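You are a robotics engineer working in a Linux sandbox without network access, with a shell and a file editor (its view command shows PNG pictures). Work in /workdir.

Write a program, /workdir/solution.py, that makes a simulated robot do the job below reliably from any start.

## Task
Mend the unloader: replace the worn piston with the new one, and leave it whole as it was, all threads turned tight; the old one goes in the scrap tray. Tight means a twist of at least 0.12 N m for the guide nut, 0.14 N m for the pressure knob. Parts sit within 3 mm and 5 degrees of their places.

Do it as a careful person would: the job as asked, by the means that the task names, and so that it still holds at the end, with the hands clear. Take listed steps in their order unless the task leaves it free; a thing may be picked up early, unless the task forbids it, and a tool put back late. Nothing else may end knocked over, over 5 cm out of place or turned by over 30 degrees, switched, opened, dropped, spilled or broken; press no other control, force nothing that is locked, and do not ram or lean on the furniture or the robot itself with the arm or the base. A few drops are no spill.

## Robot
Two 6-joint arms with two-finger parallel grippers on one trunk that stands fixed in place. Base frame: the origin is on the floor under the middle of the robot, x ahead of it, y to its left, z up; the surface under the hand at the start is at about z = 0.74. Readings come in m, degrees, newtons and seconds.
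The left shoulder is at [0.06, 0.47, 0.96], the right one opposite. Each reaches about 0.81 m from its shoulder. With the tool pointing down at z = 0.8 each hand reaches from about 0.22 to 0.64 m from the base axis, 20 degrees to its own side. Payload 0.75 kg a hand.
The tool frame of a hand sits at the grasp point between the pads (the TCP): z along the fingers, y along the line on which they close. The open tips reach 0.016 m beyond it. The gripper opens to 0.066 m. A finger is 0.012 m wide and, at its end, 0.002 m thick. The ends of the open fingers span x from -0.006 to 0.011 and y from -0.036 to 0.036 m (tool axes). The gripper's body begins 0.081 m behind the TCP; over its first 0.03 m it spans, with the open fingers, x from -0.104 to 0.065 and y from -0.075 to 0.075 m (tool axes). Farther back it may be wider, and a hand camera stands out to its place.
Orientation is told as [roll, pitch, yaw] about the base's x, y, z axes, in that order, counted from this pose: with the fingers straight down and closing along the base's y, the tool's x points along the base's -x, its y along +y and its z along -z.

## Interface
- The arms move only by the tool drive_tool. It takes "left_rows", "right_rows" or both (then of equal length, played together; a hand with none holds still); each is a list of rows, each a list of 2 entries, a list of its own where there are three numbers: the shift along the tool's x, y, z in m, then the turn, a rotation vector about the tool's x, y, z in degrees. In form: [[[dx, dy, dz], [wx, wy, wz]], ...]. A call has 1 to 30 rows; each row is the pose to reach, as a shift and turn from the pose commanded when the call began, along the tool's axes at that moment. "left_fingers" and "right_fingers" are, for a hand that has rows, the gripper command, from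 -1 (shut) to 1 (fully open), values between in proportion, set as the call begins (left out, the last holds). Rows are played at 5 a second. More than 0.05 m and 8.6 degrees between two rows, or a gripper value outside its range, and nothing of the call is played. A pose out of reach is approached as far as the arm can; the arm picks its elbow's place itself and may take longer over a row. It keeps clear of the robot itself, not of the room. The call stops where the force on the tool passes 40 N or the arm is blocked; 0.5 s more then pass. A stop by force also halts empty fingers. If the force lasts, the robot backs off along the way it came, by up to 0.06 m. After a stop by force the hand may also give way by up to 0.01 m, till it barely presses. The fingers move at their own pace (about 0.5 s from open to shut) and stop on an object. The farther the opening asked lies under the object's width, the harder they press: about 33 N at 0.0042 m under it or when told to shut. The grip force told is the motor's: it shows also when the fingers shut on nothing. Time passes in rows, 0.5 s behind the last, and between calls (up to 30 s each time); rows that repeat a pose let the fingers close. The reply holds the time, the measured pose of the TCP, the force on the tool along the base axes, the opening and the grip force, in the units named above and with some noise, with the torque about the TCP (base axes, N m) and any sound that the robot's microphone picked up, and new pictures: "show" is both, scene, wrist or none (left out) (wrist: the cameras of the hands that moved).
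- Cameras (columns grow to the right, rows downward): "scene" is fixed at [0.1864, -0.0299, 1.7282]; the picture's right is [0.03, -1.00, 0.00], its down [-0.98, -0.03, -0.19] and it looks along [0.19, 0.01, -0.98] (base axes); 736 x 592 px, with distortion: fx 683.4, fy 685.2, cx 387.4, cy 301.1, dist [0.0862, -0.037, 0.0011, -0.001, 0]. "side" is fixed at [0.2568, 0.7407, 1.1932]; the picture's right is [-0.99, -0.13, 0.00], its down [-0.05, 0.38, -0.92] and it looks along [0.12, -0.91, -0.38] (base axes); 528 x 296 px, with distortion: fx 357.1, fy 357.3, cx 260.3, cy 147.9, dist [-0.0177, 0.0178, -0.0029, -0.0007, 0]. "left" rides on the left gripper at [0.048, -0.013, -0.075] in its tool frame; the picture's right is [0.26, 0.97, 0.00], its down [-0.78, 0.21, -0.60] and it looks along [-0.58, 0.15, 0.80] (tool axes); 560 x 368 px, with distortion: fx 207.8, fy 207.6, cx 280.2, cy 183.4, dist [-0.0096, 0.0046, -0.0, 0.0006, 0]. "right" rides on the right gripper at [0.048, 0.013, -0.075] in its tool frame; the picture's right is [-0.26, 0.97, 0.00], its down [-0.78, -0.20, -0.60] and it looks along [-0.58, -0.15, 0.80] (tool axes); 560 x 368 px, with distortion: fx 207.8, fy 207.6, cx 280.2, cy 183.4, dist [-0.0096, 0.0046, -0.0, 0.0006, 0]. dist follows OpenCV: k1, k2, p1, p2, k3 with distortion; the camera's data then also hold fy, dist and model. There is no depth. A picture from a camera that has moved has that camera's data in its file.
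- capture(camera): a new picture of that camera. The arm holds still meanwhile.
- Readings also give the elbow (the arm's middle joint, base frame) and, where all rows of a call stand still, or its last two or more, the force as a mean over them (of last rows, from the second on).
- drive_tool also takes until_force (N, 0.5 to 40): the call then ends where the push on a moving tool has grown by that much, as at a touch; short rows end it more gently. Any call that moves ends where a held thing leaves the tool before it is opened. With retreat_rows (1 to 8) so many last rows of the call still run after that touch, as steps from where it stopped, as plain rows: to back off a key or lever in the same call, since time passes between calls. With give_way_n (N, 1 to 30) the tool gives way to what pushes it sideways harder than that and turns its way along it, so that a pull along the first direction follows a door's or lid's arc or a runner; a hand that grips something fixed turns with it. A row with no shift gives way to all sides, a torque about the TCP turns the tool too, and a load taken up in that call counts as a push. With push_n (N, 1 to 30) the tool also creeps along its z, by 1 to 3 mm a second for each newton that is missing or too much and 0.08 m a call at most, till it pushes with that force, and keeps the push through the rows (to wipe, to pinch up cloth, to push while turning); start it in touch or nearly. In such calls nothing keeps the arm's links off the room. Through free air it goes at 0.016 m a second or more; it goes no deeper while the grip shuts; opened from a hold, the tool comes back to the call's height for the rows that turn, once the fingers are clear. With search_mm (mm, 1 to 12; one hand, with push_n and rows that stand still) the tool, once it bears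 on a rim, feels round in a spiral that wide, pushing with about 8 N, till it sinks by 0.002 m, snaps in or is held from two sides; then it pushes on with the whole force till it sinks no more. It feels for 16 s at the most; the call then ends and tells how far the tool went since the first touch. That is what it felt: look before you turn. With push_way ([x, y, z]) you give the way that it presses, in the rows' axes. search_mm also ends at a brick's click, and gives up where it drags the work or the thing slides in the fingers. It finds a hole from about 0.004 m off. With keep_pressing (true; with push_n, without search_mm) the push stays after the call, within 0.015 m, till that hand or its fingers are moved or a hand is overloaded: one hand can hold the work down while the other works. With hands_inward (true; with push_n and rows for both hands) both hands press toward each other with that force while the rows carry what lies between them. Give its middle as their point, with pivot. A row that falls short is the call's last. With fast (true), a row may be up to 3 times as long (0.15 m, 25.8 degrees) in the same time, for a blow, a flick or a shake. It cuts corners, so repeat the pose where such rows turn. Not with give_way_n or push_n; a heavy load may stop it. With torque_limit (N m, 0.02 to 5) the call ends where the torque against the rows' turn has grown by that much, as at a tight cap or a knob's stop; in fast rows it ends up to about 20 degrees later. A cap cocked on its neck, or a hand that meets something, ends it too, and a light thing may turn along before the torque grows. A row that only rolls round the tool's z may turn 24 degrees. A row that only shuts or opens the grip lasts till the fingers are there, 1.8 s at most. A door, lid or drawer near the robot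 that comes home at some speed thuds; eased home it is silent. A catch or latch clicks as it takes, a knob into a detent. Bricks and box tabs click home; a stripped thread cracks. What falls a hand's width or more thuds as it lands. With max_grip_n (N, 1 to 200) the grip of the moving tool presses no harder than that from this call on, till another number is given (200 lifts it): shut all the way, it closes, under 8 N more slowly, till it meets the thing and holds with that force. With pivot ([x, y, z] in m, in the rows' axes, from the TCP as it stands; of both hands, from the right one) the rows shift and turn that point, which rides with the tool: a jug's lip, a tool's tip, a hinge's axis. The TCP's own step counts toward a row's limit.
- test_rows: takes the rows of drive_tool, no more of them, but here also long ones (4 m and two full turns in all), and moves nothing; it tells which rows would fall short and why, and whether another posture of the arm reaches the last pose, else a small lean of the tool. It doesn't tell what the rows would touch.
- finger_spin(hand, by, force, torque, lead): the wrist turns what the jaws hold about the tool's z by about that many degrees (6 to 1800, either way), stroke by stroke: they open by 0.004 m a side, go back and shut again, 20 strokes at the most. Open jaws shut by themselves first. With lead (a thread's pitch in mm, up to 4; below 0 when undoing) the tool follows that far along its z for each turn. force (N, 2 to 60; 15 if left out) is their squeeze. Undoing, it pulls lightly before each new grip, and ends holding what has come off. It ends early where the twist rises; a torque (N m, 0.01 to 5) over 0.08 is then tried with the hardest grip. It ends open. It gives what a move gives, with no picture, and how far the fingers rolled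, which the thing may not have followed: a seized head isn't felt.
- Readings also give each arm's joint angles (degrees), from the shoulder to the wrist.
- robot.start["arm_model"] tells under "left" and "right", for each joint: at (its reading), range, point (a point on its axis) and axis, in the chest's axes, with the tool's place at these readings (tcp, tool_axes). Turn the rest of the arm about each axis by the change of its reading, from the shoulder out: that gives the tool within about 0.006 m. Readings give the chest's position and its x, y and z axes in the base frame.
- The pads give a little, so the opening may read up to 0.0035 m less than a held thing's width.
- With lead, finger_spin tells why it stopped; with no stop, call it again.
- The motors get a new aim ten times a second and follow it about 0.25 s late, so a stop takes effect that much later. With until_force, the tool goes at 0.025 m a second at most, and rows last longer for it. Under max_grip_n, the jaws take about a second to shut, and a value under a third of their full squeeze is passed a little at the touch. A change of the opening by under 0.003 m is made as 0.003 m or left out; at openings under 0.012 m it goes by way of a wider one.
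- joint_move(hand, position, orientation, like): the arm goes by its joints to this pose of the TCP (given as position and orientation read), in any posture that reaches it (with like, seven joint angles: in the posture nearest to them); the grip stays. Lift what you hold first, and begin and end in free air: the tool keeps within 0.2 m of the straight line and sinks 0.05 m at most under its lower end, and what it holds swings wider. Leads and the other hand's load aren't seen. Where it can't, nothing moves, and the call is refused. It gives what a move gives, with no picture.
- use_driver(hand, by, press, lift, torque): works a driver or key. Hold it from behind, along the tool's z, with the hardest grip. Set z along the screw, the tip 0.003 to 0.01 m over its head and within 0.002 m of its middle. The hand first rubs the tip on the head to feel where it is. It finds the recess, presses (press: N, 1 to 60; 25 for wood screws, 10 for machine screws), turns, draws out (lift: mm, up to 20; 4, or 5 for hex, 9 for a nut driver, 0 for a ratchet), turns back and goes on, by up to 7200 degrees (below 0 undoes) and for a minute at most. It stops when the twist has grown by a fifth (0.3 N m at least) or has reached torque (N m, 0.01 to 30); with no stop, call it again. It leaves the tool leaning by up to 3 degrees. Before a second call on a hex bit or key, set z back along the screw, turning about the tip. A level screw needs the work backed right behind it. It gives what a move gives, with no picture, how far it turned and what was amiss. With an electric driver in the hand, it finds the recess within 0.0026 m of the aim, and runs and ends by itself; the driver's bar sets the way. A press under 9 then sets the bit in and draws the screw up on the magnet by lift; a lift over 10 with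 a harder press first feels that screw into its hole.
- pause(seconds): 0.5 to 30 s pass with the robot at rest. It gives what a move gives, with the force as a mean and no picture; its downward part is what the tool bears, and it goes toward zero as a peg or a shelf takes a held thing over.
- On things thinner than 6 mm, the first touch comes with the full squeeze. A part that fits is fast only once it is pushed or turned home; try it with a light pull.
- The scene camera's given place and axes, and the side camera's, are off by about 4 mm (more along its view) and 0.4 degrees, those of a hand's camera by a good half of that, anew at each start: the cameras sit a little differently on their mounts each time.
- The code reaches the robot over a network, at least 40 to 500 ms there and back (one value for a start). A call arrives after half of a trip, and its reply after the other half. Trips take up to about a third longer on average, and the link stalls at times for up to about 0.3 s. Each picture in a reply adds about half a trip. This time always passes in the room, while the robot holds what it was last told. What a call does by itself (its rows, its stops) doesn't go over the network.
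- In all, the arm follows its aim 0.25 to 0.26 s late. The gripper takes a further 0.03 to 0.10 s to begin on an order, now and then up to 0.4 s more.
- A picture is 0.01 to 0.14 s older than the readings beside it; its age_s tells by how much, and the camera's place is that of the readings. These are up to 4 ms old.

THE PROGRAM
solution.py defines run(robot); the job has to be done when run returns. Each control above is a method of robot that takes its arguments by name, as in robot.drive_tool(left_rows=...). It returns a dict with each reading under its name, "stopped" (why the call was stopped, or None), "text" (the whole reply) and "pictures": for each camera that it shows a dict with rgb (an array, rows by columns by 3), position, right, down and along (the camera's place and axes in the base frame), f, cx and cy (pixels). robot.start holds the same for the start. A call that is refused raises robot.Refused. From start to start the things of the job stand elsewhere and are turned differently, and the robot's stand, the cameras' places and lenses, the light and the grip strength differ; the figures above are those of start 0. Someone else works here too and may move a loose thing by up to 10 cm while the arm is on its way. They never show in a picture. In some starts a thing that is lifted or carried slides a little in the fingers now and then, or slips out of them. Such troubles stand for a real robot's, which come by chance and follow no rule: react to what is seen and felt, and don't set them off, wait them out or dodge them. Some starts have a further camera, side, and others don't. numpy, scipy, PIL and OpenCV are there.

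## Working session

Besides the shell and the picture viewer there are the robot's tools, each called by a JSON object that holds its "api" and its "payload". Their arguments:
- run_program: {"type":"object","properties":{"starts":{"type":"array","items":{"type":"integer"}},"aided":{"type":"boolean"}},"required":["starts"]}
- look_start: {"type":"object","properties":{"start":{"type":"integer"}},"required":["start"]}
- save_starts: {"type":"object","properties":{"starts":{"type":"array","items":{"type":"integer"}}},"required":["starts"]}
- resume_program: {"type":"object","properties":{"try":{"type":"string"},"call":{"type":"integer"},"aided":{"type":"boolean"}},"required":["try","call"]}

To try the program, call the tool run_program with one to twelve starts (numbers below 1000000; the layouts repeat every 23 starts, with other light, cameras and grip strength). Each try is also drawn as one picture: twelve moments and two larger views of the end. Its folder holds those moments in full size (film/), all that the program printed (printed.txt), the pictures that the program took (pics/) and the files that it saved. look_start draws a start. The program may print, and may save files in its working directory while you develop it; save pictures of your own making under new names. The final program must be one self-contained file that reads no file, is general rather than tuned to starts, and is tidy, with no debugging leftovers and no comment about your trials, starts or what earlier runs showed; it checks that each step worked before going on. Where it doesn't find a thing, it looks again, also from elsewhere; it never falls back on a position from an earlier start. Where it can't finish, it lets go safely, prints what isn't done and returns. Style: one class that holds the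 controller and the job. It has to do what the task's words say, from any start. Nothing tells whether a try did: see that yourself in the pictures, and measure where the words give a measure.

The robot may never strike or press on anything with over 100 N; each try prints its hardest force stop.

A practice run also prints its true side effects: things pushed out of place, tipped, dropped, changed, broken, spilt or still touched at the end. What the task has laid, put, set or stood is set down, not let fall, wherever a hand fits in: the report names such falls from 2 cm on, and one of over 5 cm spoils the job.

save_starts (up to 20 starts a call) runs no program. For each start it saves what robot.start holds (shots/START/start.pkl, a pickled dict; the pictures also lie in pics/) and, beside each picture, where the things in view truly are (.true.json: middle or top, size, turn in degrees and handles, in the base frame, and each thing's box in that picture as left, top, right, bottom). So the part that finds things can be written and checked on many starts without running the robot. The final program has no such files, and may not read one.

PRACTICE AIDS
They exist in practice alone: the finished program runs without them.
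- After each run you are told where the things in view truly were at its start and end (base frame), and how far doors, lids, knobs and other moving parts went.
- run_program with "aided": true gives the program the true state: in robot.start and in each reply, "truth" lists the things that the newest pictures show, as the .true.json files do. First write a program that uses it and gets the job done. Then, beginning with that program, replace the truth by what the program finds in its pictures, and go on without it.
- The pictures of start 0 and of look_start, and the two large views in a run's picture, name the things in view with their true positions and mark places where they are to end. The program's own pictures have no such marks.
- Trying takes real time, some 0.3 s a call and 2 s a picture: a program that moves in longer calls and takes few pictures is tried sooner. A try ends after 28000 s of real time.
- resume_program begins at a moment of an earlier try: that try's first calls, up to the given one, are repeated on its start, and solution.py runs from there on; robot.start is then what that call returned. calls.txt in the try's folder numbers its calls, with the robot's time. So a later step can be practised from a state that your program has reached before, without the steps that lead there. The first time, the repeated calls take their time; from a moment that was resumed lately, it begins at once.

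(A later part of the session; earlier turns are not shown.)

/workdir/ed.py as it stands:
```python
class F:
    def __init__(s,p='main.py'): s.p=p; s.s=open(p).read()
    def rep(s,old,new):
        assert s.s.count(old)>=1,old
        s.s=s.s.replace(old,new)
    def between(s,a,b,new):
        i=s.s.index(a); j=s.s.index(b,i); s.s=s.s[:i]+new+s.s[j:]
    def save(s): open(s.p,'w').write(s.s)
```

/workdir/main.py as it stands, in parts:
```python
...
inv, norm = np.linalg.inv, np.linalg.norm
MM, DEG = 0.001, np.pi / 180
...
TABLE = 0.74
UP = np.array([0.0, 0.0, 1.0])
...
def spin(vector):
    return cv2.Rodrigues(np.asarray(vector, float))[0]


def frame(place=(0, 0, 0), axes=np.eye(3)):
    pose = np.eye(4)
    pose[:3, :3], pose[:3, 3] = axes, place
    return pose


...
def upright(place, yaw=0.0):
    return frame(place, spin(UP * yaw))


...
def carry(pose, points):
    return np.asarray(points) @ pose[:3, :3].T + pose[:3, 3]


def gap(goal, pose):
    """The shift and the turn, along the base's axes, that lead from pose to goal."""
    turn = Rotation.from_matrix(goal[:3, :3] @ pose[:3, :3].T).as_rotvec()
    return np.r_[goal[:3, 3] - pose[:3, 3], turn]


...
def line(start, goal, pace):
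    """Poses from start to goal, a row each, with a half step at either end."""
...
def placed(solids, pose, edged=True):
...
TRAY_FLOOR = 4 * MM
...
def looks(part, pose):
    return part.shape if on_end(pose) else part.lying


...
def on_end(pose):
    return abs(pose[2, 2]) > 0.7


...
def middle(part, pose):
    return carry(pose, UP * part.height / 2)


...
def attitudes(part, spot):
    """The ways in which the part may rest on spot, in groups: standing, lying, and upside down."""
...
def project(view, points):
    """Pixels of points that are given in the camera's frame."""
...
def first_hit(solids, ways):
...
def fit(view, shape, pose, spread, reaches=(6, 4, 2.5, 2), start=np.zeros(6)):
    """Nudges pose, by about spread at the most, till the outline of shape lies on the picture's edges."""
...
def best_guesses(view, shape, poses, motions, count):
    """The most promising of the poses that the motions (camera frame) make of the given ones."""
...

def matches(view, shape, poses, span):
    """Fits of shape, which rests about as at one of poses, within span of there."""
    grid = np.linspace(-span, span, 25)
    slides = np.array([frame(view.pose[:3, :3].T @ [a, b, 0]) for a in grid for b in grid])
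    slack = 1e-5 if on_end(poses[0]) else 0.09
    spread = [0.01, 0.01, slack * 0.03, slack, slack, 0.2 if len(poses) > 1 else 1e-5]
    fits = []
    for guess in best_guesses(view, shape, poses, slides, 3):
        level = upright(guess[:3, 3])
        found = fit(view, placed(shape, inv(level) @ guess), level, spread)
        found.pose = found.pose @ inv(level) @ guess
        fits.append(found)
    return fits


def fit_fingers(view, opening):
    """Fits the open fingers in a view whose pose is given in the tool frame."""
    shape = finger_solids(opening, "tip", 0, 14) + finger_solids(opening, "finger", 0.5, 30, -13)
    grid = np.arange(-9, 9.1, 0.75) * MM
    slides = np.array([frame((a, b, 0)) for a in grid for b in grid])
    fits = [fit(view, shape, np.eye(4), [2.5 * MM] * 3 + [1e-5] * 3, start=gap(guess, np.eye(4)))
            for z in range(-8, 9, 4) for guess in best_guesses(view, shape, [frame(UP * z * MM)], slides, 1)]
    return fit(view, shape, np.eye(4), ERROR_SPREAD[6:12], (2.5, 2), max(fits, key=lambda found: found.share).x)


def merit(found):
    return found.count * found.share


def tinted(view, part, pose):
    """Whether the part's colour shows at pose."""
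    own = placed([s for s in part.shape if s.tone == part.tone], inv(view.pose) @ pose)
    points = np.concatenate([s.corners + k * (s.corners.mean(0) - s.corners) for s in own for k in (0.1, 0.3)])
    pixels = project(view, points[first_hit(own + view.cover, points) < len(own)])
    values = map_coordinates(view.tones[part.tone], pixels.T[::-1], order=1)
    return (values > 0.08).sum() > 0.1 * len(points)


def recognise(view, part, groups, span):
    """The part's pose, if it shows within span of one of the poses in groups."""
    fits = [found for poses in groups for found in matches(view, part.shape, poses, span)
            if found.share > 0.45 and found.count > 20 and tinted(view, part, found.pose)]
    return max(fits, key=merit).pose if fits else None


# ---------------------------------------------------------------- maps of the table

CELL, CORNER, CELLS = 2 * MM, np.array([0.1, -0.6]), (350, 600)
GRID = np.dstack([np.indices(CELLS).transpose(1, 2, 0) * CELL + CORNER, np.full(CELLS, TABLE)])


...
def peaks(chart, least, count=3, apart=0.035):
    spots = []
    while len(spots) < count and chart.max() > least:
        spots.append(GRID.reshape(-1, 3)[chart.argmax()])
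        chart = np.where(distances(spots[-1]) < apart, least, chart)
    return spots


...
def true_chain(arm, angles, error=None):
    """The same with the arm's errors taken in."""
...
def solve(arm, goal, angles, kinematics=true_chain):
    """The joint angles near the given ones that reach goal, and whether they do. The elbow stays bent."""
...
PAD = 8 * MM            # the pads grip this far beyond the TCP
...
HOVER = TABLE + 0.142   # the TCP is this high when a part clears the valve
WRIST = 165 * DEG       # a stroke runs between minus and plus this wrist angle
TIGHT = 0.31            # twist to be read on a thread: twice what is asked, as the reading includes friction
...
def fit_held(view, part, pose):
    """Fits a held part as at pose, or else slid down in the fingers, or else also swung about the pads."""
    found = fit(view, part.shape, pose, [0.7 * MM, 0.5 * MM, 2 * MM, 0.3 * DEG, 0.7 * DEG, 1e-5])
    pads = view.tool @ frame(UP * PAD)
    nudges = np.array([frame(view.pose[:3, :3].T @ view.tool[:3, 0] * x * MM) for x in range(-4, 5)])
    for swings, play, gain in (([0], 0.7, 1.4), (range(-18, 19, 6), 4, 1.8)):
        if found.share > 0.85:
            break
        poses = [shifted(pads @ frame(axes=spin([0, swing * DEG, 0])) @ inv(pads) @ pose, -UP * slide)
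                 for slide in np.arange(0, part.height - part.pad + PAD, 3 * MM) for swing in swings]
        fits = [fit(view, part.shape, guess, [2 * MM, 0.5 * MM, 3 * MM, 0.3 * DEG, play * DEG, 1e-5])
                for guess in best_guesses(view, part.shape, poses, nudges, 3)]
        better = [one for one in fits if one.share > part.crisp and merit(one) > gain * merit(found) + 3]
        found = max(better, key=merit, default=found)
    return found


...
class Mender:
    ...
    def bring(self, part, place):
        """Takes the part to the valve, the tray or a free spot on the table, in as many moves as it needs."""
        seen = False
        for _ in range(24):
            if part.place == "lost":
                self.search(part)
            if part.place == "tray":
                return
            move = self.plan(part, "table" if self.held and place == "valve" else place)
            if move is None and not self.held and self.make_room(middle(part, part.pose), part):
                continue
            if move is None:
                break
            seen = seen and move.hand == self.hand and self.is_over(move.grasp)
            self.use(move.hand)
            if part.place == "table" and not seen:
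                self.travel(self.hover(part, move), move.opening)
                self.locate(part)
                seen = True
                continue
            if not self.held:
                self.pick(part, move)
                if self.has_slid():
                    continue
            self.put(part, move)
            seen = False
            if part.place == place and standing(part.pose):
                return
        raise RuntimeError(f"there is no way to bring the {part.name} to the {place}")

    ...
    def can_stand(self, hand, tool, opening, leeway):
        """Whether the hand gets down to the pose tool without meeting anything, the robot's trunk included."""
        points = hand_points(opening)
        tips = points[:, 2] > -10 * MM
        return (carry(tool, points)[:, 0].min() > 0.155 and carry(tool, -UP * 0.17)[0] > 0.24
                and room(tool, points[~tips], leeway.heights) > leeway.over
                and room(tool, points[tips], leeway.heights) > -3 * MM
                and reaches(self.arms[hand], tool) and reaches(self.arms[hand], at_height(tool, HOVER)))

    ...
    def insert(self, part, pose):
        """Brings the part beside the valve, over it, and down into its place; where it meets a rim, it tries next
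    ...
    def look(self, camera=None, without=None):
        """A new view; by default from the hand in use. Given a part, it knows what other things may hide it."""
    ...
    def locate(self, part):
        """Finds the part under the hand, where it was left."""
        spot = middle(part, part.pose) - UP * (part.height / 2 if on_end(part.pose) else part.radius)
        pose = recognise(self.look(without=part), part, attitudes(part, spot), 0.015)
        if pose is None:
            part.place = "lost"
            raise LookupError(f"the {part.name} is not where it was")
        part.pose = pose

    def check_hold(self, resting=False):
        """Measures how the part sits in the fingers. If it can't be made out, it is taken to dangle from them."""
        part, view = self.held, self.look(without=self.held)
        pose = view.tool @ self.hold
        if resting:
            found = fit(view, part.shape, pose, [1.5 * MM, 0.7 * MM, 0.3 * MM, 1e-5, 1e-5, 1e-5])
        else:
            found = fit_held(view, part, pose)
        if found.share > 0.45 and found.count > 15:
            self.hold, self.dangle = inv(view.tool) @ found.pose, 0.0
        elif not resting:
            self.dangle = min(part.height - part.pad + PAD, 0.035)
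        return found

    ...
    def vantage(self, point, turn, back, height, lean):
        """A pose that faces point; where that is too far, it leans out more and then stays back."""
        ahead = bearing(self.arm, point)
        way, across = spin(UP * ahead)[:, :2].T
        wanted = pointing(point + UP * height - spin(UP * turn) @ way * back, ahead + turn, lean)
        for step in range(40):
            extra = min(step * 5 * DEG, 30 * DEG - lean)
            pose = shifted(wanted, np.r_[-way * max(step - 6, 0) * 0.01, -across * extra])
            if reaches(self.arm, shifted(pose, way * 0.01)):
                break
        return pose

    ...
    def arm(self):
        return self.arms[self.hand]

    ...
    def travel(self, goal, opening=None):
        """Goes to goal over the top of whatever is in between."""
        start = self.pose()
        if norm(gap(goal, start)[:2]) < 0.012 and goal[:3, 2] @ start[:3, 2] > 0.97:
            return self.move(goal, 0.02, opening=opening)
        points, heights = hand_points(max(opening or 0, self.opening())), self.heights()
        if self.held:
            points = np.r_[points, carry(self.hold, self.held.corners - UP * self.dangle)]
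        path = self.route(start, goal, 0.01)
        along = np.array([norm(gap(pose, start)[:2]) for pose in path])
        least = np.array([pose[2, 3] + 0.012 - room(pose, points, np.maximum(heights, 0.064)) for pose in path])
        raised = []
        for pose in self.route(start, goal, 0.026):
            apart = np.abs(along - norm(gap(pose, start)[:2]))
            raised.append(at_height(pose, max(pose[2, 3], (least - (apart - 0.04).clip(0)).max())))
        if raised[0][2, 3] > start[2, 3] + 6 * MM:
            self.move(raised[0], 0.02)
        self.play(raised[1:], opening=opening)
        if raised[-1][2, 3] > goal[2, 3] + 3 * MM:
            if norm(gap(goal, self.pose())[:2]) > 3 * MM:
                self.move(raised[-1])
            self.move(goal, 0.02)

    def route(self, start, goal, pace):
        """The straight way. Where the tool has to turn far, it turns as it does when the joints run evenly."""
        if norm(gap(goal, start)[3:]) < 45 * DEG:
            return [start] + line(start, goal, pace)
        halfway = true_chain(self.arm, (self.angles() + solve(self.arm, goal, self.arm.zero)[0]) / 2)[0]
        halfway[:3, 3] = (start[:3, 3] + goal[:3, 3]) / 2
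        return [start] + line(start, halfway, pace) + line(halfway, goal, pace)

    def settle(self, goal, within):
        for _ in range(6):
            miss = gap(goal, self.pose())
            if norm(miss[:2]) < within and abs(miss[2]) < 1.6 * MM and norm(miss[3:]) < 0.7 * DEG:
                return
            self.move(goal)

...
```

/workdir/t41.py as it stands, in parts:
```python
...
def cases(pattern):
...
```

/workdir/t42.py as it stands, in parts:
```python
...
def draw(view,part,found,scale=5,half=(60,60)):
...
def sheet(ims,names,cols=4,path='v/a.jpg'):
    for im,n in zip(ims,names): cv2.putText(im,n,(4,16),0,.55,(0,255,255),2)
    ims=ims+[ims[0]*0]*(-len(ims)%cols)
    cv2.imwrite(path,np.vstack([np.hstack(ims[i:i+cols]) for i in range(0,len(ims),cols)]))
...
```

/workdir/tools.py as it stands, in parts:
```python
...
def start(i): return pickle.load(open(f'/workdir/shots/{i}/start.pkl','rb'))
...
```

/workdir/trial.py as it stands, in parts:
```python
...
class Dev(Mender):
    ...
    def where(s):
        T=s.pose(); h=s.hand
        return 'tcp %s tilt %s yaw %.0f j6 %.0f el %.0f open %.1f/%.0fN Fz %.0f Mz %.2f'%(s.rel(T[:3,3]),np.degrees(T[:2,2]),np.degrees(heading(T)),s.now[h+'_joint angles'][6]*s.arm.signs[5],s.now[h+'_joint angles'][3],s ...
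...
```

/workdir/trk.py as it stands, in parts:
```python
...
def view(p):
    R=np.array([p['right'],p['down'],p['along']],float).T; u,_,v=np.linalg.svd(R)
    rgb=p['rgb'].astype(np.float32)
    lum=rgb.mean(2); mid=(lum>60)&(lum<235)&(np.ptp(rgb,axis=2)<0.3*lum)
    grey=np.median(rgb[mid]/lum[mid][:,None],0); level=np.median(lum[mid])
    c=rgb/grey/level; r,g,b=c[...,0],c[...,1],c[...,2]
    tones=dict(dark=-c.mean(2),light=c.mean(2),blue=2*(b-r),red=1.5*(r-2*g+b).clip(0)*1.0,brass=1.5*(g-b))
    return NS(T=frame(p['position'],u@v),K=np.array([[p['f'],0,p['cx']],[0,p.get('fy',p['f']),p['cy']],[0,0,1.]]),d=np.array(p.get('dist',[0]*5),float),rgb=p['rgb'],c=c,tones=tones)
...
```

```bash
cd /workdir && python - <<'EOF'
from ed import F
f=F()
f.between('def matches(','def fit_fingers(','''def matches(view, shape, poses, span):
    """Fits of shape, which rests about as at one of poses, within span of there, and then round the best of them."""
    slack = 1e-5 if on_end(poses[0]) else 0.09
    spread = [0.01, 0.01, slack * 0.03, slack, slack, 0.2 if len(poses) > 1 else 1e-5]
    fits = []
    for reach in (span, 0.012):
        grid = np.linspace(-reach, reach, 25)
        slides = np.array([frame(view.pose[:3, :3].T @ [a, b, 0]) for a in grid for b in grid])
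        for guess in best_guesses(view, shape, [max(fits, key=merit).pose] if fits else poses, slides, 3):
            level = upright(guess[:3, 3])
            found = fit(view, placed(shape, inv(level) @ guess), level, spread)
            found.pose = found.pose @ inv(level) @ guess
            fits.append(found)
    return fits


''')
f.between('def tinted(','# ---------------------------------------------------------------- maps','''def tinted(view, part, pose):
    """Whether the part's colour shows at pose."""
    own = placed([s for s in looks(part, pose) if s.tone == part.tone], inv(view.pose) @ pose)
    points = np.concatenate([s.corners + k * (s.corners.mean(0) - s.corners) for s in own for k in (0.1, 0.3)])
    pixels = project(view, points[first_hit(own + view.cover, points) < len(own)])
    values = map_coordinates(view.tones[part.tone], pixels.T[::-1], order=1)
    return (values > 0.08).sum() > 0.1 * len(points)


def recognise(view, part, groups, span, expected=False):
    """The part's pose, if it shows within span of one of the poses in groups. Where the part is expected, less
    of it has to show, and it takes more to believe that it rests in another way than before."""
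    def worth(found):
        return merit(found) * (1.6 if expected and found.pose[:3, 2] @ part.pose[:3, 2] > 0.8 else 1)

    fits = [found for poses in groups for found in matches(view, looks(part, poses[0]), poses, span)
            if found.share > (0.38 if expected else 0.57) and found.count > 20 and tinted(view, part, found.pose)]
    return max(fits, key=worth).pose if fits else None


''')
f.rep('''        spot = middle(part, part.pose) - UP * (part.height / 2 if on_end(part.pose) else part.radius)
        pose = recognise(self.look(without=part), part, attitudes(part, spot), 0.015)
''','''        spot = np.r_[middle(part, part.pose)[:2], carry(part.pose, part.corners)[:, 2].min()]
        pose = recognise(self.look(without=part), part, attitudes(part, spot), 0.015, expected=True)
''')
f.rep('''    found = fit(view, part.shape, pose, [0.7 * MM, 0.5 * MM, 2 * MM, 0.3 * DEG, 0.7 * DEG, 1e-5])
    pads = view.tool @ frame(UP * PAD)
''','''    shape, pads = looks(part, pose), view.tool @ frame(UP * PAD)
    found = fit(view, shape, pose, [0.7 * MM, 0.5 * MM, 2 * MM, 0.3 * DEG, 0.7 * DEG, 1e-5])
''')
f.rep('''        fits = [fit(view, part.shape, guess, [2 * MM, 0.5 * MM, 3 * MM, 0.3 * DEG, play * DEG, 1e-5])
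                for guess in best_guesses(view, part.shape, poses, nudges, 3)]
''','''        fits = [fit(view, shape, guess, [2 * MM, 0.5 * MM, 3 * MM, 0.3 * DEG, play * DEG, 1e-5])
                for guess in best_guesses(view, shape, poses, nudges, 3)]
''')
f.rep('found = fit(view, part.shape, pose, [1.5 * MM, 0.7 * MM, 0.3 * MM, 1e-5, 1e-5, 1e-5])','found = fit(view, looks(part, pose), pose, [1.5 * MM, 0.7 * MM, 0.3 * MM, 1e-5, 1e-5, 1e-5])')
f.rep('''        if norm(gap(goal, start)[:2]) < 0.012 and goal[:3, 2] @ start[:3, 2] > 0.97:
''','''        if norm(gap(goal, start)[:2]) < 0.012 and norm(gap(goal, start)[3:]) < 15 * DEG:
''')
f.between('    def route(','    def settle(','''    def route(self, start, goal, pace):
        """The straight way. Where the tool or the wrist has to turn far, it turns as when the joints run evenly."""
        angles, way = self.angles(), gap(goal, start)
        run = solve(self.arm, goal, self.arm.zero)[0] - angles
        if norm(way[3:]) < 45 * DEG and abs(run[5]) < np.pi:
            return [start] + line(start, goal, pace)
        count = int(max(norm(way[:3]) / pace, np.abs(run).max() / (7 * DEG))) + 1
        return [frame(start[:3, 3] + way[:3] * part, true_chain(self.arm, angles + run * part)[0][:3, :3])
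                for part in np.r_[0, np.arange(0.5, count) / count]] + [goal]

''')
f.rep('''        for step in range(40):
            extra = min(step * 5 * DEG, 30 * DEG - lean)
''','''        wanted[0, 3] += max(0, TRUNK + 0.02 - carry(wanted, -UP * 0.17)[0])
        for step in range(40):
            extra = min(step * 5 * DEG, 30 * DEG - lean)
''')
f.rep('carry(tool, -UP * 0.17)[0] > 0.24','carry(tool, -UP * 0.17)[0] > TRUNK')
f.rep('''WRIST = 165''','''TRUNK = 0.24            # the wrist keeps this far ahead of the robot's middle
WRIST = 165''')
f.rep('''            if move is None:
                break
''','''            if move is None and part.place == "table" and not part.missed:
                part.place, part.missed = "lost", 1
                raise LookupError(f"the {part.name} seems to be out of reach")
            if move is None:
                break
''')
f.save()
EOF
python - <<'EOF'
import sys; sys.path.insert(0,'/workdir')
import os; os.chdir('/workdir')
from t42 import *
ims,names=[],[]
for run,ns in (('049_start170',(237,240,286)),('049_start163',(208,242,247,279)),('049_start162',(73,93)),('049_start176',(133,136,153))):
  for c in cases('runs/'+run):
    if c.n not in ns: continue
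    part=Record(**vars(c.part)); part.pose=c.believed
    spot=np.r_[(middle(part,c.believed) if c.kind!='exa' else c.est)[:2],TABLE]
    pose=recognise(c.view,part,attitudes(part,spot),.015 if c.kind!='exa' else .036,c.kind!='exa')
    if pose is None: print(c.run,c.n,None); continue
    ims.append(draw(c.view,part,Record(pose=pose),4)); names.append('%s:%d %.0f'%(c.run,c.n,np.degrees(np.arccos(pose[2,2]))))
sheet(ims,names)
EOF
```

```text
(no output)
```

View /workdir/v/a.jpg

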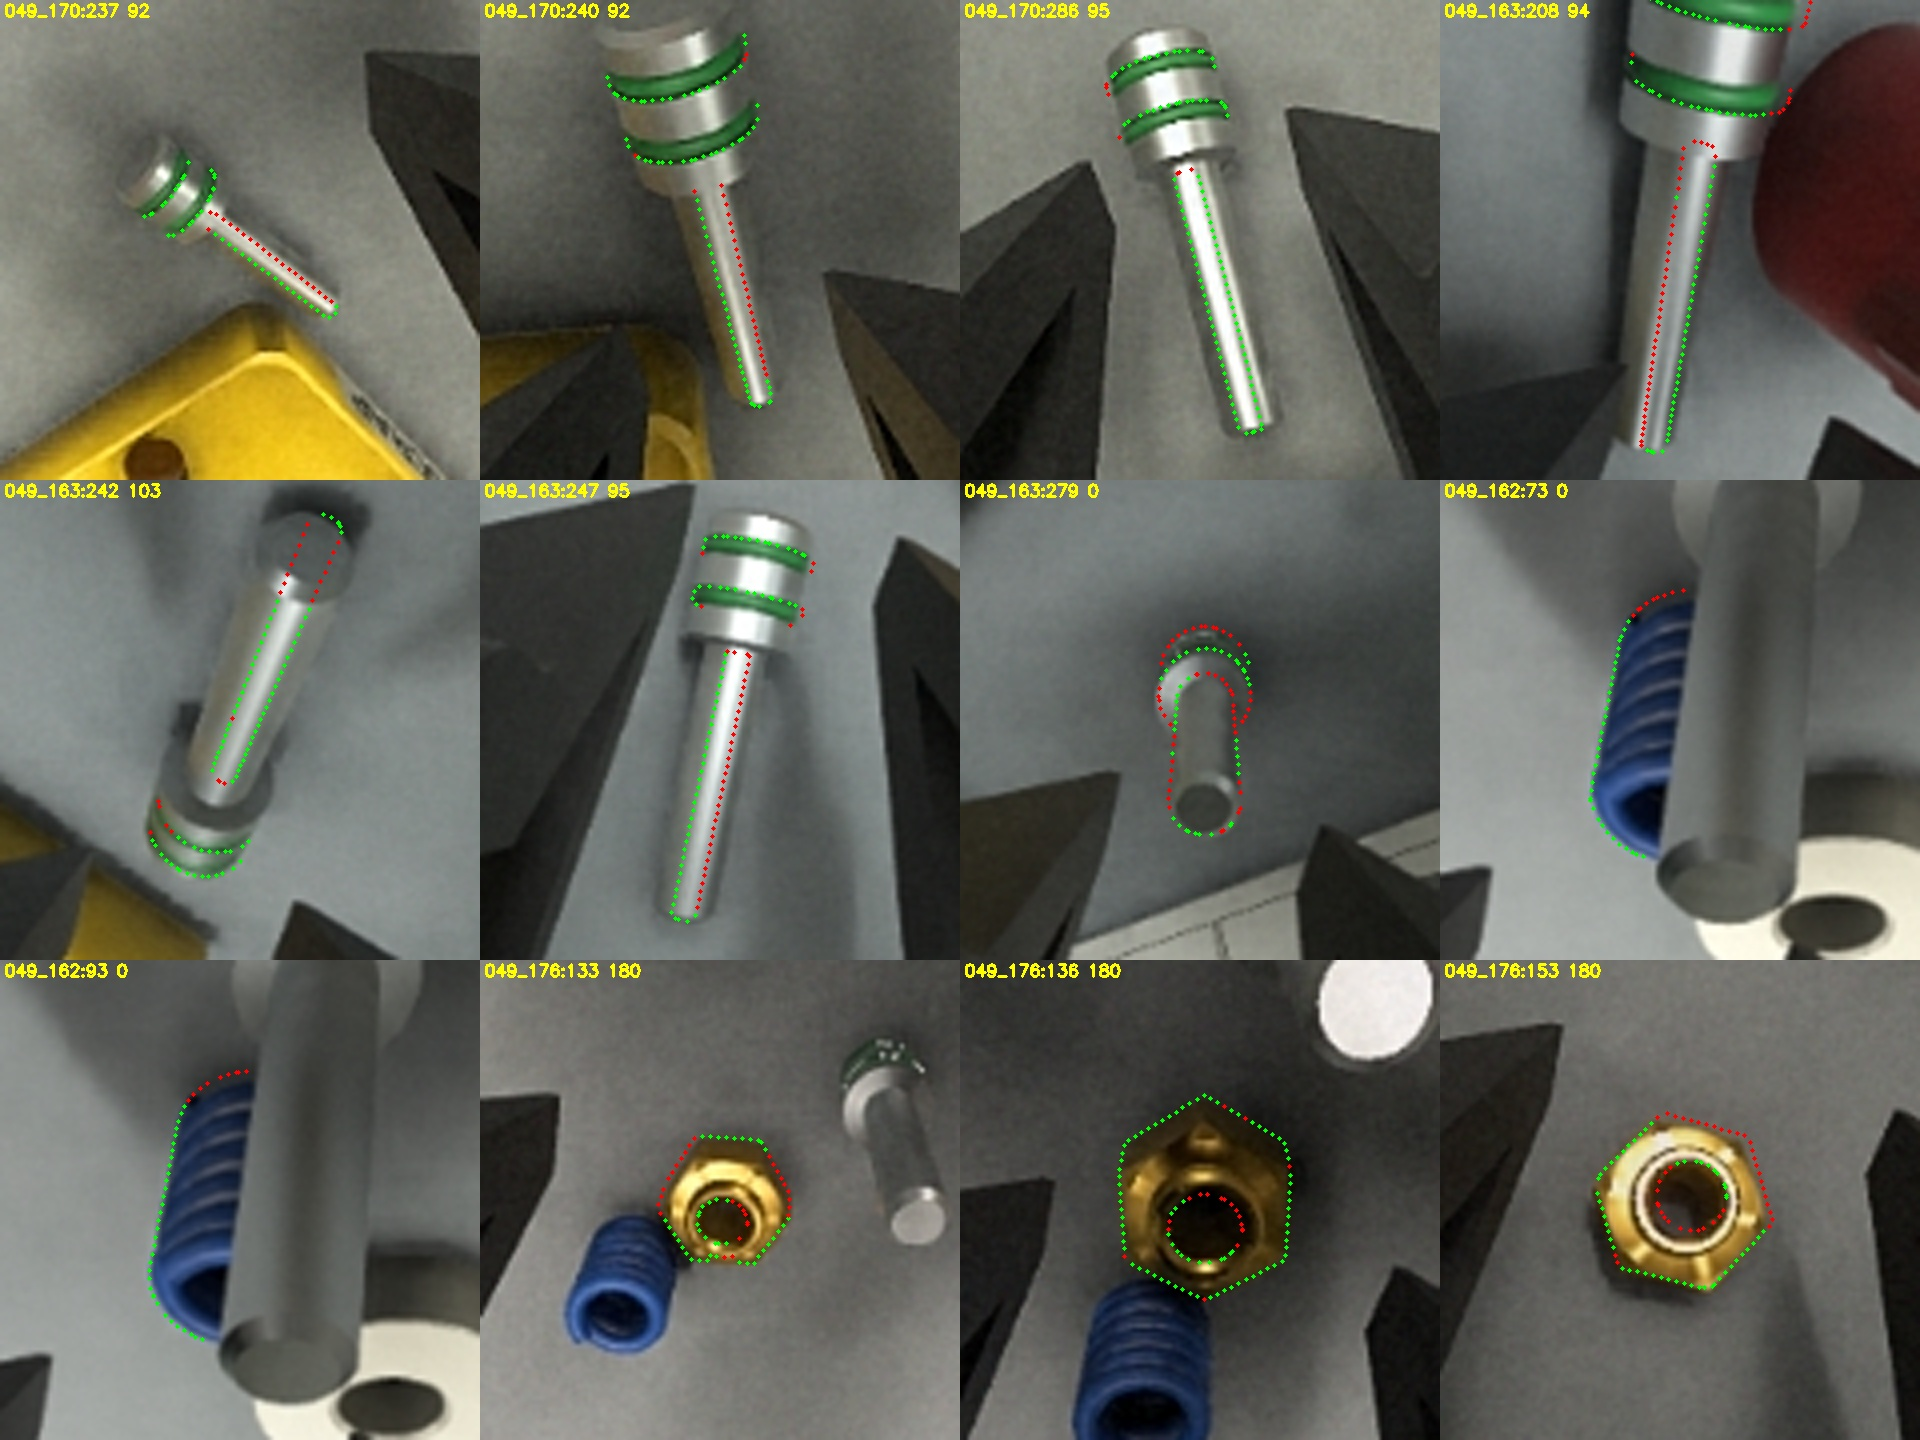

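```bash
cd /workdir && python - <<'EOF'
from ed import F
f=F()
f.between('def resting(','def attitudes(','''def rise(part, axes):
    """How high the middle of the part is when it rests."""
    return part.height / 2 if on_end(axes) else part.radius - part.droop * part.height / 3


def resting(part, axes, spot):
    """The part at rest on spot, on an end or on its side, whichever is nearest to axes."""
    axis = axes[:, 2] * (UP if on_end(axes) else 1 - UP)
    axis = axis / norm(axis) - UP * (0 if on_end(axes) else part.droop)
    return frame(spot + UP * rise(part, axes) - axis * part.height / 2, spin(np.cross(axes[:, 2], axis)) @ axes)


''')
f.rep('''        spot = np.r_[middle(part, part.pose)[:2], carry(part.pose, part.corners)[:, 2].min()]
''','''        spot = middle(part, part.pose) - UP * rise(part, part.pose)
''')
f.rep('''        return [spot + UP * TRAY_FLOOR * (place == "tray") for spot in peaks(np.where(allowed, score, -1), -1, 24, 0.025)]
''','''        floor = UP * TRAY_FLOOR * (place == "tray")
        return [spot + floor for spot in peaks(np.where(allowed, score, -1), -1, 24, 0.025)]
''')
f.save()
EOF
awk 'length>120' main.py; cat solution.py
```

```text
import sys
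sys.path.insert(0,'/workdir')
import trial
trial.CONFIG.update(drop=0.4,most=2)
from trial import run
```

{"api": "run_program", "payload": {"starts": [162,167,170,172,174,173,163,181,182,183,184,185], "aided": true}}

```text
start 162: the program ran to its end; ended at 1029 s after 413 calls; force stops 0; side effects: none; picture: runs/050_start162/film.png
truly, at the start (base frame, m): new piston middle [0.401, 0.036, 0.772], turned 138.0 degrees; pressure knob middle [0.44, 0.13, 0.825], turned -90.0 degrees; scrap tray top [0.414, 0.326, 0.744], turned -60.0 degrees; piston collar middle [0.38, -0.035, 0.747], turned -90.0 degrees; brush strip middle [0.41, -0.212, 0.758], turned 0.0 degrees; brush strip middle [0.41, -0.262, 0.758], turned 0.0 degrees; leaflet middle [0.648, 0.09, 0.873], turned -89.0 degrees; scrap tray middle [0.414, 0.326, 0.753], turned -60.0 degrees; brush strip middle [0.41, -0.312, 0.758], turned 0.0 degrees; brush strip middle [0.41, -0.362, 0.758], turned 0.0 degrees
truly, at the end (base frame, m): new piston middle [0.497, 0.244, 0.772], turned 162.0 degrees; valve spring middle [0.319, 0.218, 0.756], turned 155.0 degrees; pressure knob middle [0.316, 0.13, 0.773], turned 99.0 degrees; worn piston middle [0.44, 0.13, 0.812], turned -90.0 degrees; scrap tray top [0.414, 0.326, 0.744], turned -60.0 degrees; brush strip middle [0.41, -0.362, 0.758], turned 0.0 degrees; brush strip middle [0.41, -0.312, 0.758], turned 0.0 degrees; scrap tray middle [0.414, 0.326, 0.753], turned -60.0 degrees; brush strip middle [0.41, -0.262, 0.758], turned 0.0 degrees; brush strip middle [0.41, -0.212, 0.758], turned 0.0 degrees
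truly, parts that move: door lever turns from 0 (shut) to 40 (open) degrees: -0 at the start, -0 to -0 on the way, -0 at the end; light switch rocker turns from -7 (shut) to 7 (open) degrees: 7 at the start, 7 to 7 on the way, 7 at the end
Trouble: the spring slipped out of the fingers.
Trouble: the guide nut slipped out of the fingers.
Trouble: the guide nut may have been hidden.
Trouble: the guide nut may have been hidden.
Trouble: the guide nut is not where it was.
Stopped: the guide nut is not to be found. Not done: take off the guide nut, scrap the worn piston, fit the new piston, fit the guide nut, fit the spring, fit the pressure knob, check the result.

start 167: the program ran to its end; ended at 531 s after 184 calls; force stops 0; side effects: none; picture: runs/050_start167/film.png
truly, at the start (base frame, m): new piston middle [0.315, 0.009, 0.772], turned 152.0 degrees; pressure knob middle [0.44, -0.02, 0.825], turned -90.0 degrees; scrap tray top [0.421, 0.135, 0.744], turned -66.0 degrees; piston collar middle [0.38, -0.185, 0.747], turned -90.0 degrees; scrap tray middle [0.421, 0.135, 0.753], turned -66.0 degrees; brush strip middle [0.41, -0.362, 0.758], turned 0.0 degrees; brush strip middle [0.41, -0.412, 0.758], turned 0.0 degrees; brush strip middle [0.41, -0.462, 0.758], turned 0.0 degrees; leaflet middle [0.692, -0.026, 0.873], turned -102.0 degrees; brush strip middle [0.41, -0.512, 0.758], turned 0.0 degrees
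truly, at the end (base frame, m): new piston middle [0.315, 0.009, 0.772], turned 152.0 degrees; valve spring middle [0.44, -0.02, 0.835], turned -90.0 degrees; guide nut middle [0.44, -0.02, 0.811], turned -90.0 degrees; pressure knob middle [0.522, -0.221, 0.76], turned 145.0 degrees; worn piston middle [0.44, -0.02, 0.812], turned -90.0 degrees; scrap tray top [0.421, 0.135, 0.744], turned -66.0 degrees; brush strip middle [0.41, -0.412, 0.758], turned 0.0 degrees; brush strip middle [0.41, -0.462, 0.758], turned 0.0 degrees; brush strip middle [0.41, -0.362, 0.758], turned 0.0 degrees; brush strip middle [0.41, -0.512, 0.758], turned 0.0 degrees; piston collar middle [0.358, -0.189, 0.747], turned -106.0 degrees; scrap tray middle [0.421, 0.135, 0.753], turned -66.0 degrees
Trouble: the pressure knob slipped out of the fingers.
Stopped: there is no way to bring the pressure knob to the table. Not done: take off the pressure knob, take off the spring, take off the guide nut, scrap the worn piston, fit the new piston, fit the guide nut, fit the spring, fit the pressure knob, check the result.

start 170: the program ran to its end; ended at 812 s after 467 calls; force stops 0; side effects: none; picture: runs/050_start170/film.png
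truly, at the start (base frame, m): new piston middle [0.298, -0.027, 0.772], turned 83.0 degrees; pressure knob middle [0.44, -0.07, 0.825], turned -90.0 degrees; scrap tray top [0.365, 0.103, 0.744], turned -87.0 degrees; piston collar middle [0.38, -0.235, 0.747], turned -90.0 degrees; scrap tray middle [0.365, 0.103, 0.753], turned -87.0 degrees; leaflet middle [0.635, -0.19, 0.873], turned -84.0 degrees; brush strip middle [0.41, -0.412, 0.758], turned 0.0 degrees; brush strip middle [0.41, -0.462, 0.758], turned 0.0 degrees
truly, at the end (base frame, m): new piston middle [0.44, -0.07, 0.812], turned 95.0 degrees; pressure knob middle [0.44, -0.07, 0.825], turned 111.0 degrees; worn piston middle [0.35, 0.07, 0.762], turned 20.0 degrees; scrap tray top [0.365, 0.102, 0.744], turned -87.0 degrees; brush strip middle [0.41, -0.462, 0.758], turned 0.0 degrees; brush strip middle [0.41, -0.412, 0.758], turned 0.0 degrees; brush strip middle [0.41, -0.512, 0.758], turned 0.0 degrees; brush strip middle [0.41, -0.562, 0.758], turned 0.0 degrees; piston collar middle [0.38, -0.235, 0.747], turned -90.0 degrees; scrap tray middle [0.365, 0.102, 0.753], turned -87.0 degrees
Trouble: the spring slipped out of the fingers.
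Trouble: the worn piston slipped out of the fingers.
Trouble: the new piston is not where it was.
The unloader is mended.

start 172: the program ran to its end; ended at 579 s after 214 calls; force stops 0; side effects: none; picture: runs/050_start172/film.png
truly, at the start (base frame, m): new piston middle [0.289, -0.037, 0.772], turned -178.0 degrees; pressure knob middle [0.44, -0.07, 0.825], turned -90.0 degrees; scrap tray top [0.382, 0.118, 0.744], turned -95.0 degrees; scrap tray middle [0.382, 0.118, 0.753], turned -95.0 degrees; piston collar middle [0.38, -0.235, 0.747], turned -90.0 degrees; leaflet middle [0.701, 0.005, 0.873], turned -92.0 degrees; brush strip middle [0.41, -0.412, 0.758], turned 0.0 degrees; brush strip middle [0.41, -0.462, 0.758], turned 0.0 degrees
truly, at the end (base frame, m): new piston middle [0.289, -0.037, 0.772], turned -178.0 degrees; valve spring middle [0.327, -0.101, 0.75], turned -175.0 degrees; guide nut middle [0.44, -0.07, 0.811], turned -90.0 degrees; pressure knob middle [0.48, -0.207, 0.773], turned 104.0 degrees; worn piston middle [0.44, -0.07, 0.812], turned -90.0 degrees; scrap tray top [0.382, 0.118, 0.744], turned -95.0 degrees; brush strip middle [0.41, -0.412, 0.758], turned 0.0 degrees; brush strip middle [0.41, -0.462, 0.758], turned 0.0 degrees; brush strip middle [0.41, -0.512, 0.758], turned 0.0 degrees; brush strip middle [0.41, -0.562, 0.758], turned 0.0 degrees; piston collar middle [0.38, -0.235, 0.747], turned -90.0 degrees; scrap tray middle [0.382, 0.118, 0.753], turned -95.0 degrees
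Trouble: the spring slipped out of the fingers.
Stopped: there is no way to bring the spring to the table. Not done: take off the spring, take off the guide nut, scrap the worn piston, fit the new piston, fit the guide nut, fit the spring, fit the pressure knob, check the result.

start 174: the program ran to its end; ended at 738 s after 400 calls; force stops 0; side effects: none; picture: runs/050_start174/film.png
truly, at the start (base frame, m): new piston middle [0.462, -0.115, 0.772], turned 54.0 degrees; pressure knob middle [0.44, 0.03, 0.825], turned -90.0 degrees; scrap tray top [0.373, 0.205, 0.744], turned -74.0 degrees; piston collar middle [0.38, -0.135, 0.747], turned -90.0 degrees; scrap tray middle [0.373, 0.205, 0.753], turned -74.0 degrees; brush strip middle [0.41, -0.312, 0.758], turned 0.0 degrees; leaflet middle [0.644, -0.078, 0.873], turned -84.0 degrees; brush strip middle [0.41, -0.362, 0.758], turned 0.0 degrees; brush strip middle [0.41, -0.412, 0.758], turned 0.0 degrees; brush strip middle [0.41, -0.462, 0.758], turned 0.0 degrees
truly, at the end (base frame, m): new piston middle [0.44, 0.03, 0.812], turned 77.0 degrees; valve spring middle [0.44, 0.029, 0.835], turned -93.0 degrees; guide nut middle [0.44, 0.03, 0.811], turned 40.0 degrees; pressure knob middle [0.44, 0.03, 0.825], turned 65.0 degrees; worn piston middle [0.373, 0.205, 0.776], turned -78.0 degrees; scrap tray top [0.373, 0.205, 0.744], turned -74.0 degrees; brush strip middle [0.41, -0.412, 0.758], turned 0.0 degrees; brush strip middle [0.41, -0.462, 0.758], turned 0.0 degrees; brush strip middle [0.41, -0.362, 0.758], turned 0.0 degrees; brush strip middle [0.41, -0.312, 0.758], turned 0.0 degrees; scrap tray middle [0.373, 0.205, 0.753], turned -74.0 degrees;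 piston collar middle [0.38, -0.135, 0.747], turned -90.0 degrees
Trouble: the new piston slipped out of the fingers.
Trouble: the fingers came off the guide nut.
Trouble: the pressure knob slipped out of the fingers.
The unloader is mended.

start 173: the program ran to its end; ended at 607 s after 336 calls; force stops 0; side effects: none; picture: runs/050_start173/film.png
truly, at the start (base frame, m): new piston middle [0.309, -0.031, 0.772], turned -116.0 degrees; pressure knob middle [0.44, 0.03, 0.825], turned -90.0 degrees; scrap tray top [0.392, 0.221, 0.744], turned -121.0 degrees; scrap tray middle [0.392, 0.221, 0.753], turned -121.0 degrees; piston collar middle [0.38, -0.135, 0.747], turned -90.0 degrees; brush strip middle [0.41, -0.312, 0.758], turned 0.0 degrees; brush strip middle [0.41, -0.362, 0.758], turned 0.0 degrees
truly, at the end (base frame, m): new piston middle [0.44, 0.03, 0.812], turned -102.0 degrees; guide nut middle [0.44, 0.03, 0.811], turned 41.0 degrees; pressure knob middle [0.44, 0.03, 0.825], turned 116.0 degrees; worn piston middle [0.393, 0.223, 0.776], turned -79.0 degrees; scrap tray top [0.392, 0.221, 0.744], turned -121.0 degrees; brush strip middle [0.41, -0.412, 0.758], turned 0.0 degrees; brush strip middle [0.41, -0.462, 0.758], turned 0.0 degrees; brush strip middle [0.41, -0.362, 0.758], turned 0.0 degrees; brush strip middle [0.41, -0.312, 0.758], turned 0.0 degrees; scrap tray middle [0.392, 0.221, 0.753], turned -121.0 degrees; piston collar middle [0.38, -0.135, 0.747], turned -90.0 degrees
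Trouble: the pressure knob is not where it was.
The unloader is mended.

start 163: the program ran to its end; ended at 559 s after 295 calls; force stops 0; side effects: none; picture: runs/050_start163/film.png
truly, at the start (base frame, m): new piston middle [0.412, -0.188, 0.772], turned 72.0 degrees; pressure knob middle [0.44, 0.03, 0.825], turned -90.0 degrees; scrap tray top [0.352, 0.171, 0.744], turned -65.0 degrees; piston collar middle [0.38, -0.135, 0.747], turned -90.0 degrees; scrap tray middle [0.352, 0.171, 0.753], turned -65.0 degrees; brush strip middle [0.41, -0.312, 0.758], turned 0.0 degrees; brush strip middle [0.41, -0.362, 0.758], turned 0.0 degrees; leaflet middle [0.628, 0.11, 0.873], turned -84.0 degrees; brush strip middle [0.41, -0.412, 0.758], turned 0.0 degrees; brush strip middle [0.41, -0.462, 0.758], turned 0.0 degrees
truly, at the end (base frame, m): new piston middle [0.337, 0.032, 0.748], turned 32.0 degrees; valve spring middle [0.487, 0.14, 0.756], turned -61.0 degrees; guide nut middle [0.274, -0.065, 0.748], turned 20.0 degrees; pressure knob middle [0.316, 0.011, 0.773], turned 110.0 degrees; worn piston middle [0.353, 0.173, 0.776], turned -85.0 degrees; scrap tray top [0.352, 0.171, 0.744], turned -65.0 degrees; brush strip middle [0.41, -0.412, 0.758], turned 0.0 degrees; brush strip middle [0.41, -0.462, 0.758], turned 0.0 degrees; brush strip middle [0.41, -0.362, 0.758], turned 0.0 degrees; brush strip middle [0.41, -0.312, 0.758], turned 0.0 degrees; scrap tray middle [0.352, 0.171, 0.753], turned -65.0 degrees; piston collar middle [0.38, -0.135, 0.747], turned -90.0 degrees
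Trouble: the new piston slipped out of the fingers.
Trouble: the new piston is not where it was.
Trouble: the new piston is not where it was.
Trouble: the new piston is not where it was.
Trouble: the new piston is not where it was.
Trouble: the new piston is not where it was.
Trouble: the new piston is not where it was.
Trouble: the new piston slipped out of the fingers.
Stopped: the troubles do not end. Not done: fit the new piston, fit the guide nut, fit the spring, fit the pressure knob, check the result.

start 181: the program ran to its end; ended at 910 s after 439 calls; force stops 0; side effects: none; picture: runs/050_start181/film.png
truly, at the start (base frame, m): new piston middle [0.425, -0.181, 0.772], turned 72.0 degrees; pressure knob middle [0.49, 0.08, 0.825], turned -90.0 degrees; scrap tray top [0.356, 0.181, 0.744], turned -111.0 degrees; piston collar middle [0.43, -0.085, 0.747], turned -90.0 degrees; scrap tray middle [0.356, 0.181, 0.753], turned -111.0 degrees; brush strip middle [0.46, -0.262, 0.758], turned 0.0 degrees; brush strip middle [0.46, -0.312, 0.758], turned 0.0 degrees; brush strip middle [0.46, -0.362, 0.758], turned 0.0 degrees; brush strip middle [0.46, -0.412, 0.758], turned 0.0 degrees; leaflet middle [0.754, -0.013, 0.873], turned -72.0 degrees
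truly, at the end (base frame, m): new piston middle [0.49, 0.081, 0.812], turned 107.0 degrees; valve spring middle [0.49, 0.079, 0.835], turned -164.0 degrees; guide nut middle [0.49, 0.08, 0.811], turned 124.0 degrees; pressure knob middle [0.49, 0.08, 0.825], turned 104.0 degrees; worn piston middle [0.354, 0.179, 0.776], turned -92.0 degrees; scrap tray top [0.356, 0.181, 0.744], turned -111.0 degrees; brush strip middle [0.46, -0.412, 0.758], turned 0.0 degrees; brush strip middle [0.46, -0.362, 0.758], turned 0.0 degrees; brush strip middle [0.46, -0.312, 0.758], turned 0.0 degrees; brush strip middle [0.46, -0.262, 0.758], turned 0.0 degrees; scrap tray middle [0.356, 0.181, 0.753], turned -111.0 degrees
Trouble: the spring slipped out of the fingers.
Trouble: the spring is not where it was.
Trouble: the spring slipped out of the fingers.
The unloader is mended.

start 182: the program ran to its end; ended at 638 s after 302 calls; force stops 0; side effects: ul knob on the floor; picture: runs/050_start182/film.png
truly, at the start (base frame, m): new piston middle [0.357, 0.105, 0.772], turned -93.0 degrees; pressure knob middle [0.49, 0.08, 0.825], turned -90.0 degrees; scrap tray top [0.437, 0.274, 0.744], turned -91.0 degrees; piston collar middle [0.43, -0.085, 0.747], turned -90.0 degrees; brush strip middle [0.46, -0.262, 0.758], turned 0.0 degrees; scrap tray middle [0.437, 0.274, 0.753], turned -91.0 degrees; brush strip middle [0.46, -0.312, 0.758], turned 0.0 degrees; brush strip middle [0.46, -0.362, 0.758], turned 0.0 degrees; leaflet middle [0.739, 0.039, 0.873], turned -76.0 degrees; brush strip middle [0.46, -0.412, 0.758], turned 0.0 degrees
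truly, at the end (base frame, m): new piston middle [0.357, 0.105, 0.772], turned -93.0 degrees; valve spring middle [0.49, 0.08, 0.835], turned -90.0 degrees; guide nut middle [0.49, 0.08, 0.811], turned -90.0 degrees; pressure knob middle [0.312, 0.128, 0.033], turned 20.0 degrees; worn piston middle [0.49, 0.08, 0.812], turned -90.0 degrees; scrap tray top [0.437, 0.274, 0.744], turned -91.0 degrees; brush strip middle [0.46, -0.412, 0.758], turned 0.0 degrees; brush strip middle [0.46, -0.362, 0.758], turned 0.0 degrees; brush strip middle [0.46, -0.312, 0.758], turned 0.0 degrees; scrap tray middle [0.437, 0.274, 0.753], turned -91.0 degrees; brush strip middle [0.46, -0.262, 0.758], turned 0.0 degrees
truly, parts that move: door lever turns from 0 (shut) to 40 (open) degrees: -0 at the start, -0 to -0 on the way, -0 at the end; light switch rocker turns from -7 (shut) to 7 (open) degrees: 7 at the start, 7 to 7 on the way, 7 at the end
Trouble: the pressure knob slipped out of the fingers.
Trouble: the pressure knob may have been hidden.
Trouble: the pressure knob is not to be found.
Stopped: the pressure knob is not to be found. Not done: take off the pressure knob, take off the spring, take off the guide nut, scrap the worn piston, fit the new piston, fit the guide nut, fit the spring, fit the pressure knob, check the result.

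start 183: the program ran to its end; ended at 930 s after 462 calls; force stops 0; side effects: none; picture: runs/050_start183/film.png
truly, at the start (base frame, m): new piston middle [0.397, -0.166, 0.772], turned -76.0 degrees; pressure knob middle [0.44, -0.07, 0.825], turned -90.0 degrees; scrap tray top [0.455, 0.144, 0.744], turned -86.0 degrees; scrap tray middle [0.455, 0.144, 0.753], turned -86.0 degrees; piston collar middle [0.38, -0.235, 0.747], turned -90.0 degrees; brush strip middle [0.41, -0.412, 0.758], turned 0.0 degrees; brush strip middle [0.41, -0.462, 0.758], turned 0.0 degrees
truly, at the end (base frame, m): new piston middle [0.26, -0.09, 0.772], turned -57.0 degrees; valve spring middle [0.328, -0.071, 0.756], turned 159.0 degrees; pressure knob middle [0.314, -0.16, 0.773], turned 118.0 degrees; worn piston middle [0.44, -0.07, 0.812], turned -90.0 degrees; scrap tray top [0.455, 0.144, 0.744], turned -86.0 degrees; brush strip middle [0.41, -0.412, 0.758], turned 0.0 degrees; brush strip middle [0.41, -0.462, 0.758], turned 0.0 degrees; brush strip middle [0.41, -0.512, 0.758], turned 0.0 degrees; brush strip middle [0.41, -0.562, 0.758], turned 0.0 degrees; piston collar middle [0.38, -0.235, 0.747], turned -90.0 degrees; scrap tray middle [0.455, 0.144, 0.753], turned -86.0 degrees
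Trouble: the spring slipped out of the fingers.
Trouble: the guide nut slipped out of the fingers.
Trouble: the fingers did not shut on the guide nut.
Trouble: the guide nut may have been hidden.
Trouble: the fingers did not shut on the guide nut.
Trouble: the guide nut may have been hidden.
Trouble: the fingers did not shut on the guide nut.
Trouble: the guide nut may have been hidden.
Trouble: the fingers did not shut on the guide nut.
Stopped: the troubles do not end. Not done: take off the guide nut, scrap the worn piston, fit the new piston, fit the guide nut, fit the spring, fit the pressure knob, check the result.

start 184: the program ran to its end; ended at 898 s after 395 calls; force stops 0; side effects: none; picture: runs/050_start184/film.png
truly, at the start (base frame, m): new piston middle [0.332, -0.149, 0.772], turned -164.0 degrees; pressure knob middle [0.44, -0.07, 0.825], turned -90.0 degrees; scrap tray top [0.385, 0.146, 0.744], turned -81.0 degrees; scrap tray middle [0.385, 0.146, 0.753], turned -81.0 degrees; piston collar middle [0.38, -0.235, 0.747], turned -90.0 degrees; brush strip middle [0.41, -0.412, 0.758], turned 0.0 degrees; brush strip middle [0.41, -0.462, 0.758], turned 0.0 degrees; leaflet middle [0.699, -0.127, 0.873], turned -98.0 degrees
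truly, at the end (base frame, m): new piston middle [0.44, -0.07, 0.812], turned -167.0 degrees; pressure knob middle [0.44, -0.07, 0.825], turned -116.0 degrees; worn piston middle [0.345, 0.105, 0.776], turned -73.0 degrees; scrap tray top [0.385, 0.148, 0.744], turned -81.0 degrees; brush strip middle [0.41, -0.412, 0.758], turned 0.0 degrees; brush strip middle [0.41, -0.462, 0.758], turned 0.0 degrees; brush strip middle [0.41, -0.512, 0.758], turned 0.0 degrees; brush strip middle [0.41, -0.562, 0.758], turned 0.0 degrees; piston collar middle [0.38, -0.235, 0.747], turned -90.0 degrees; scrap tray middle [0.385, 0.148, 0.753], turned -81.0 degrees
Trouble: the pressure knob slipped out of the fingers.
Trouble: the guide nut slipped out of the fingers.
Trouble: the pressure knob slipped out of the fingers.
The unloader is mended.

start 185: the program ran to its end; ended at 646 s after 347 calls; force stops 0; side effects: none; picture: runs/050_start185/film.png
truly, at the start (base frame, m): new piston middle [0.401, 0.036, 0.772], turned 138.0 degrees; pressure knob middle [0.44, 0.13, 0.825], turned -90.0 degrees; scrap tray top [0.414, 0.326, 0.744], turned -60.0 degrees; piston collar middle [0.38, -0.035, 0.747], turned -90.0 degrees; scrap tray middle [0.414, 0.326, 0.753], turned -60.0 degrees; brush strip middle [0.41, -0.212, 0.758], turned 0.0 degrees; leaflet middle [0.648, 0.089, 0.873], turned -89.0 degrees; brush strip middle [0.41, -0.262, 0.758], turned 0.0 degrees; brush strip middle [0.41, -0.312, 0.758], turned 0.0 degrees
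truly, at the end (base frame, m): new piston middle [0.44, 0.13, 0.812], turned 150.0 degrees; valve spring middle [0.441, 0.129, 0.835], turned -107.0 degrees; guide nut middle [0.44, 0.13, 0.811], turned 107.0 degrees; pressure knob middle [0.44, 0.13, 0.825], turned 45.0 degrees; worn piston middle [0.413, 0.328, 0.776], turned -71.0 degrees; scrap tray top [0.414, 0.326, 0.744], turned -60.0 degrees; brush strip middle [0.41, -0.362, 0.758], turned 0.0 degrees; brush strip middle [0.41, -0.312, 0.758], turned 0.0 degrees; scrap tray middle [0.414, 0.326, 0.753], turned -60.0 degrees; brush strip middle [0.41, -0.262, 0.758], turned 0.0 degrees; brush strip middle [0.41, -0.212, 0.758], turned 0.0 degrees
Trouble: the spring slipped out of the fingers.
Trouble: the guide nut slipped out of the fingers.
The unloader is mended.
```

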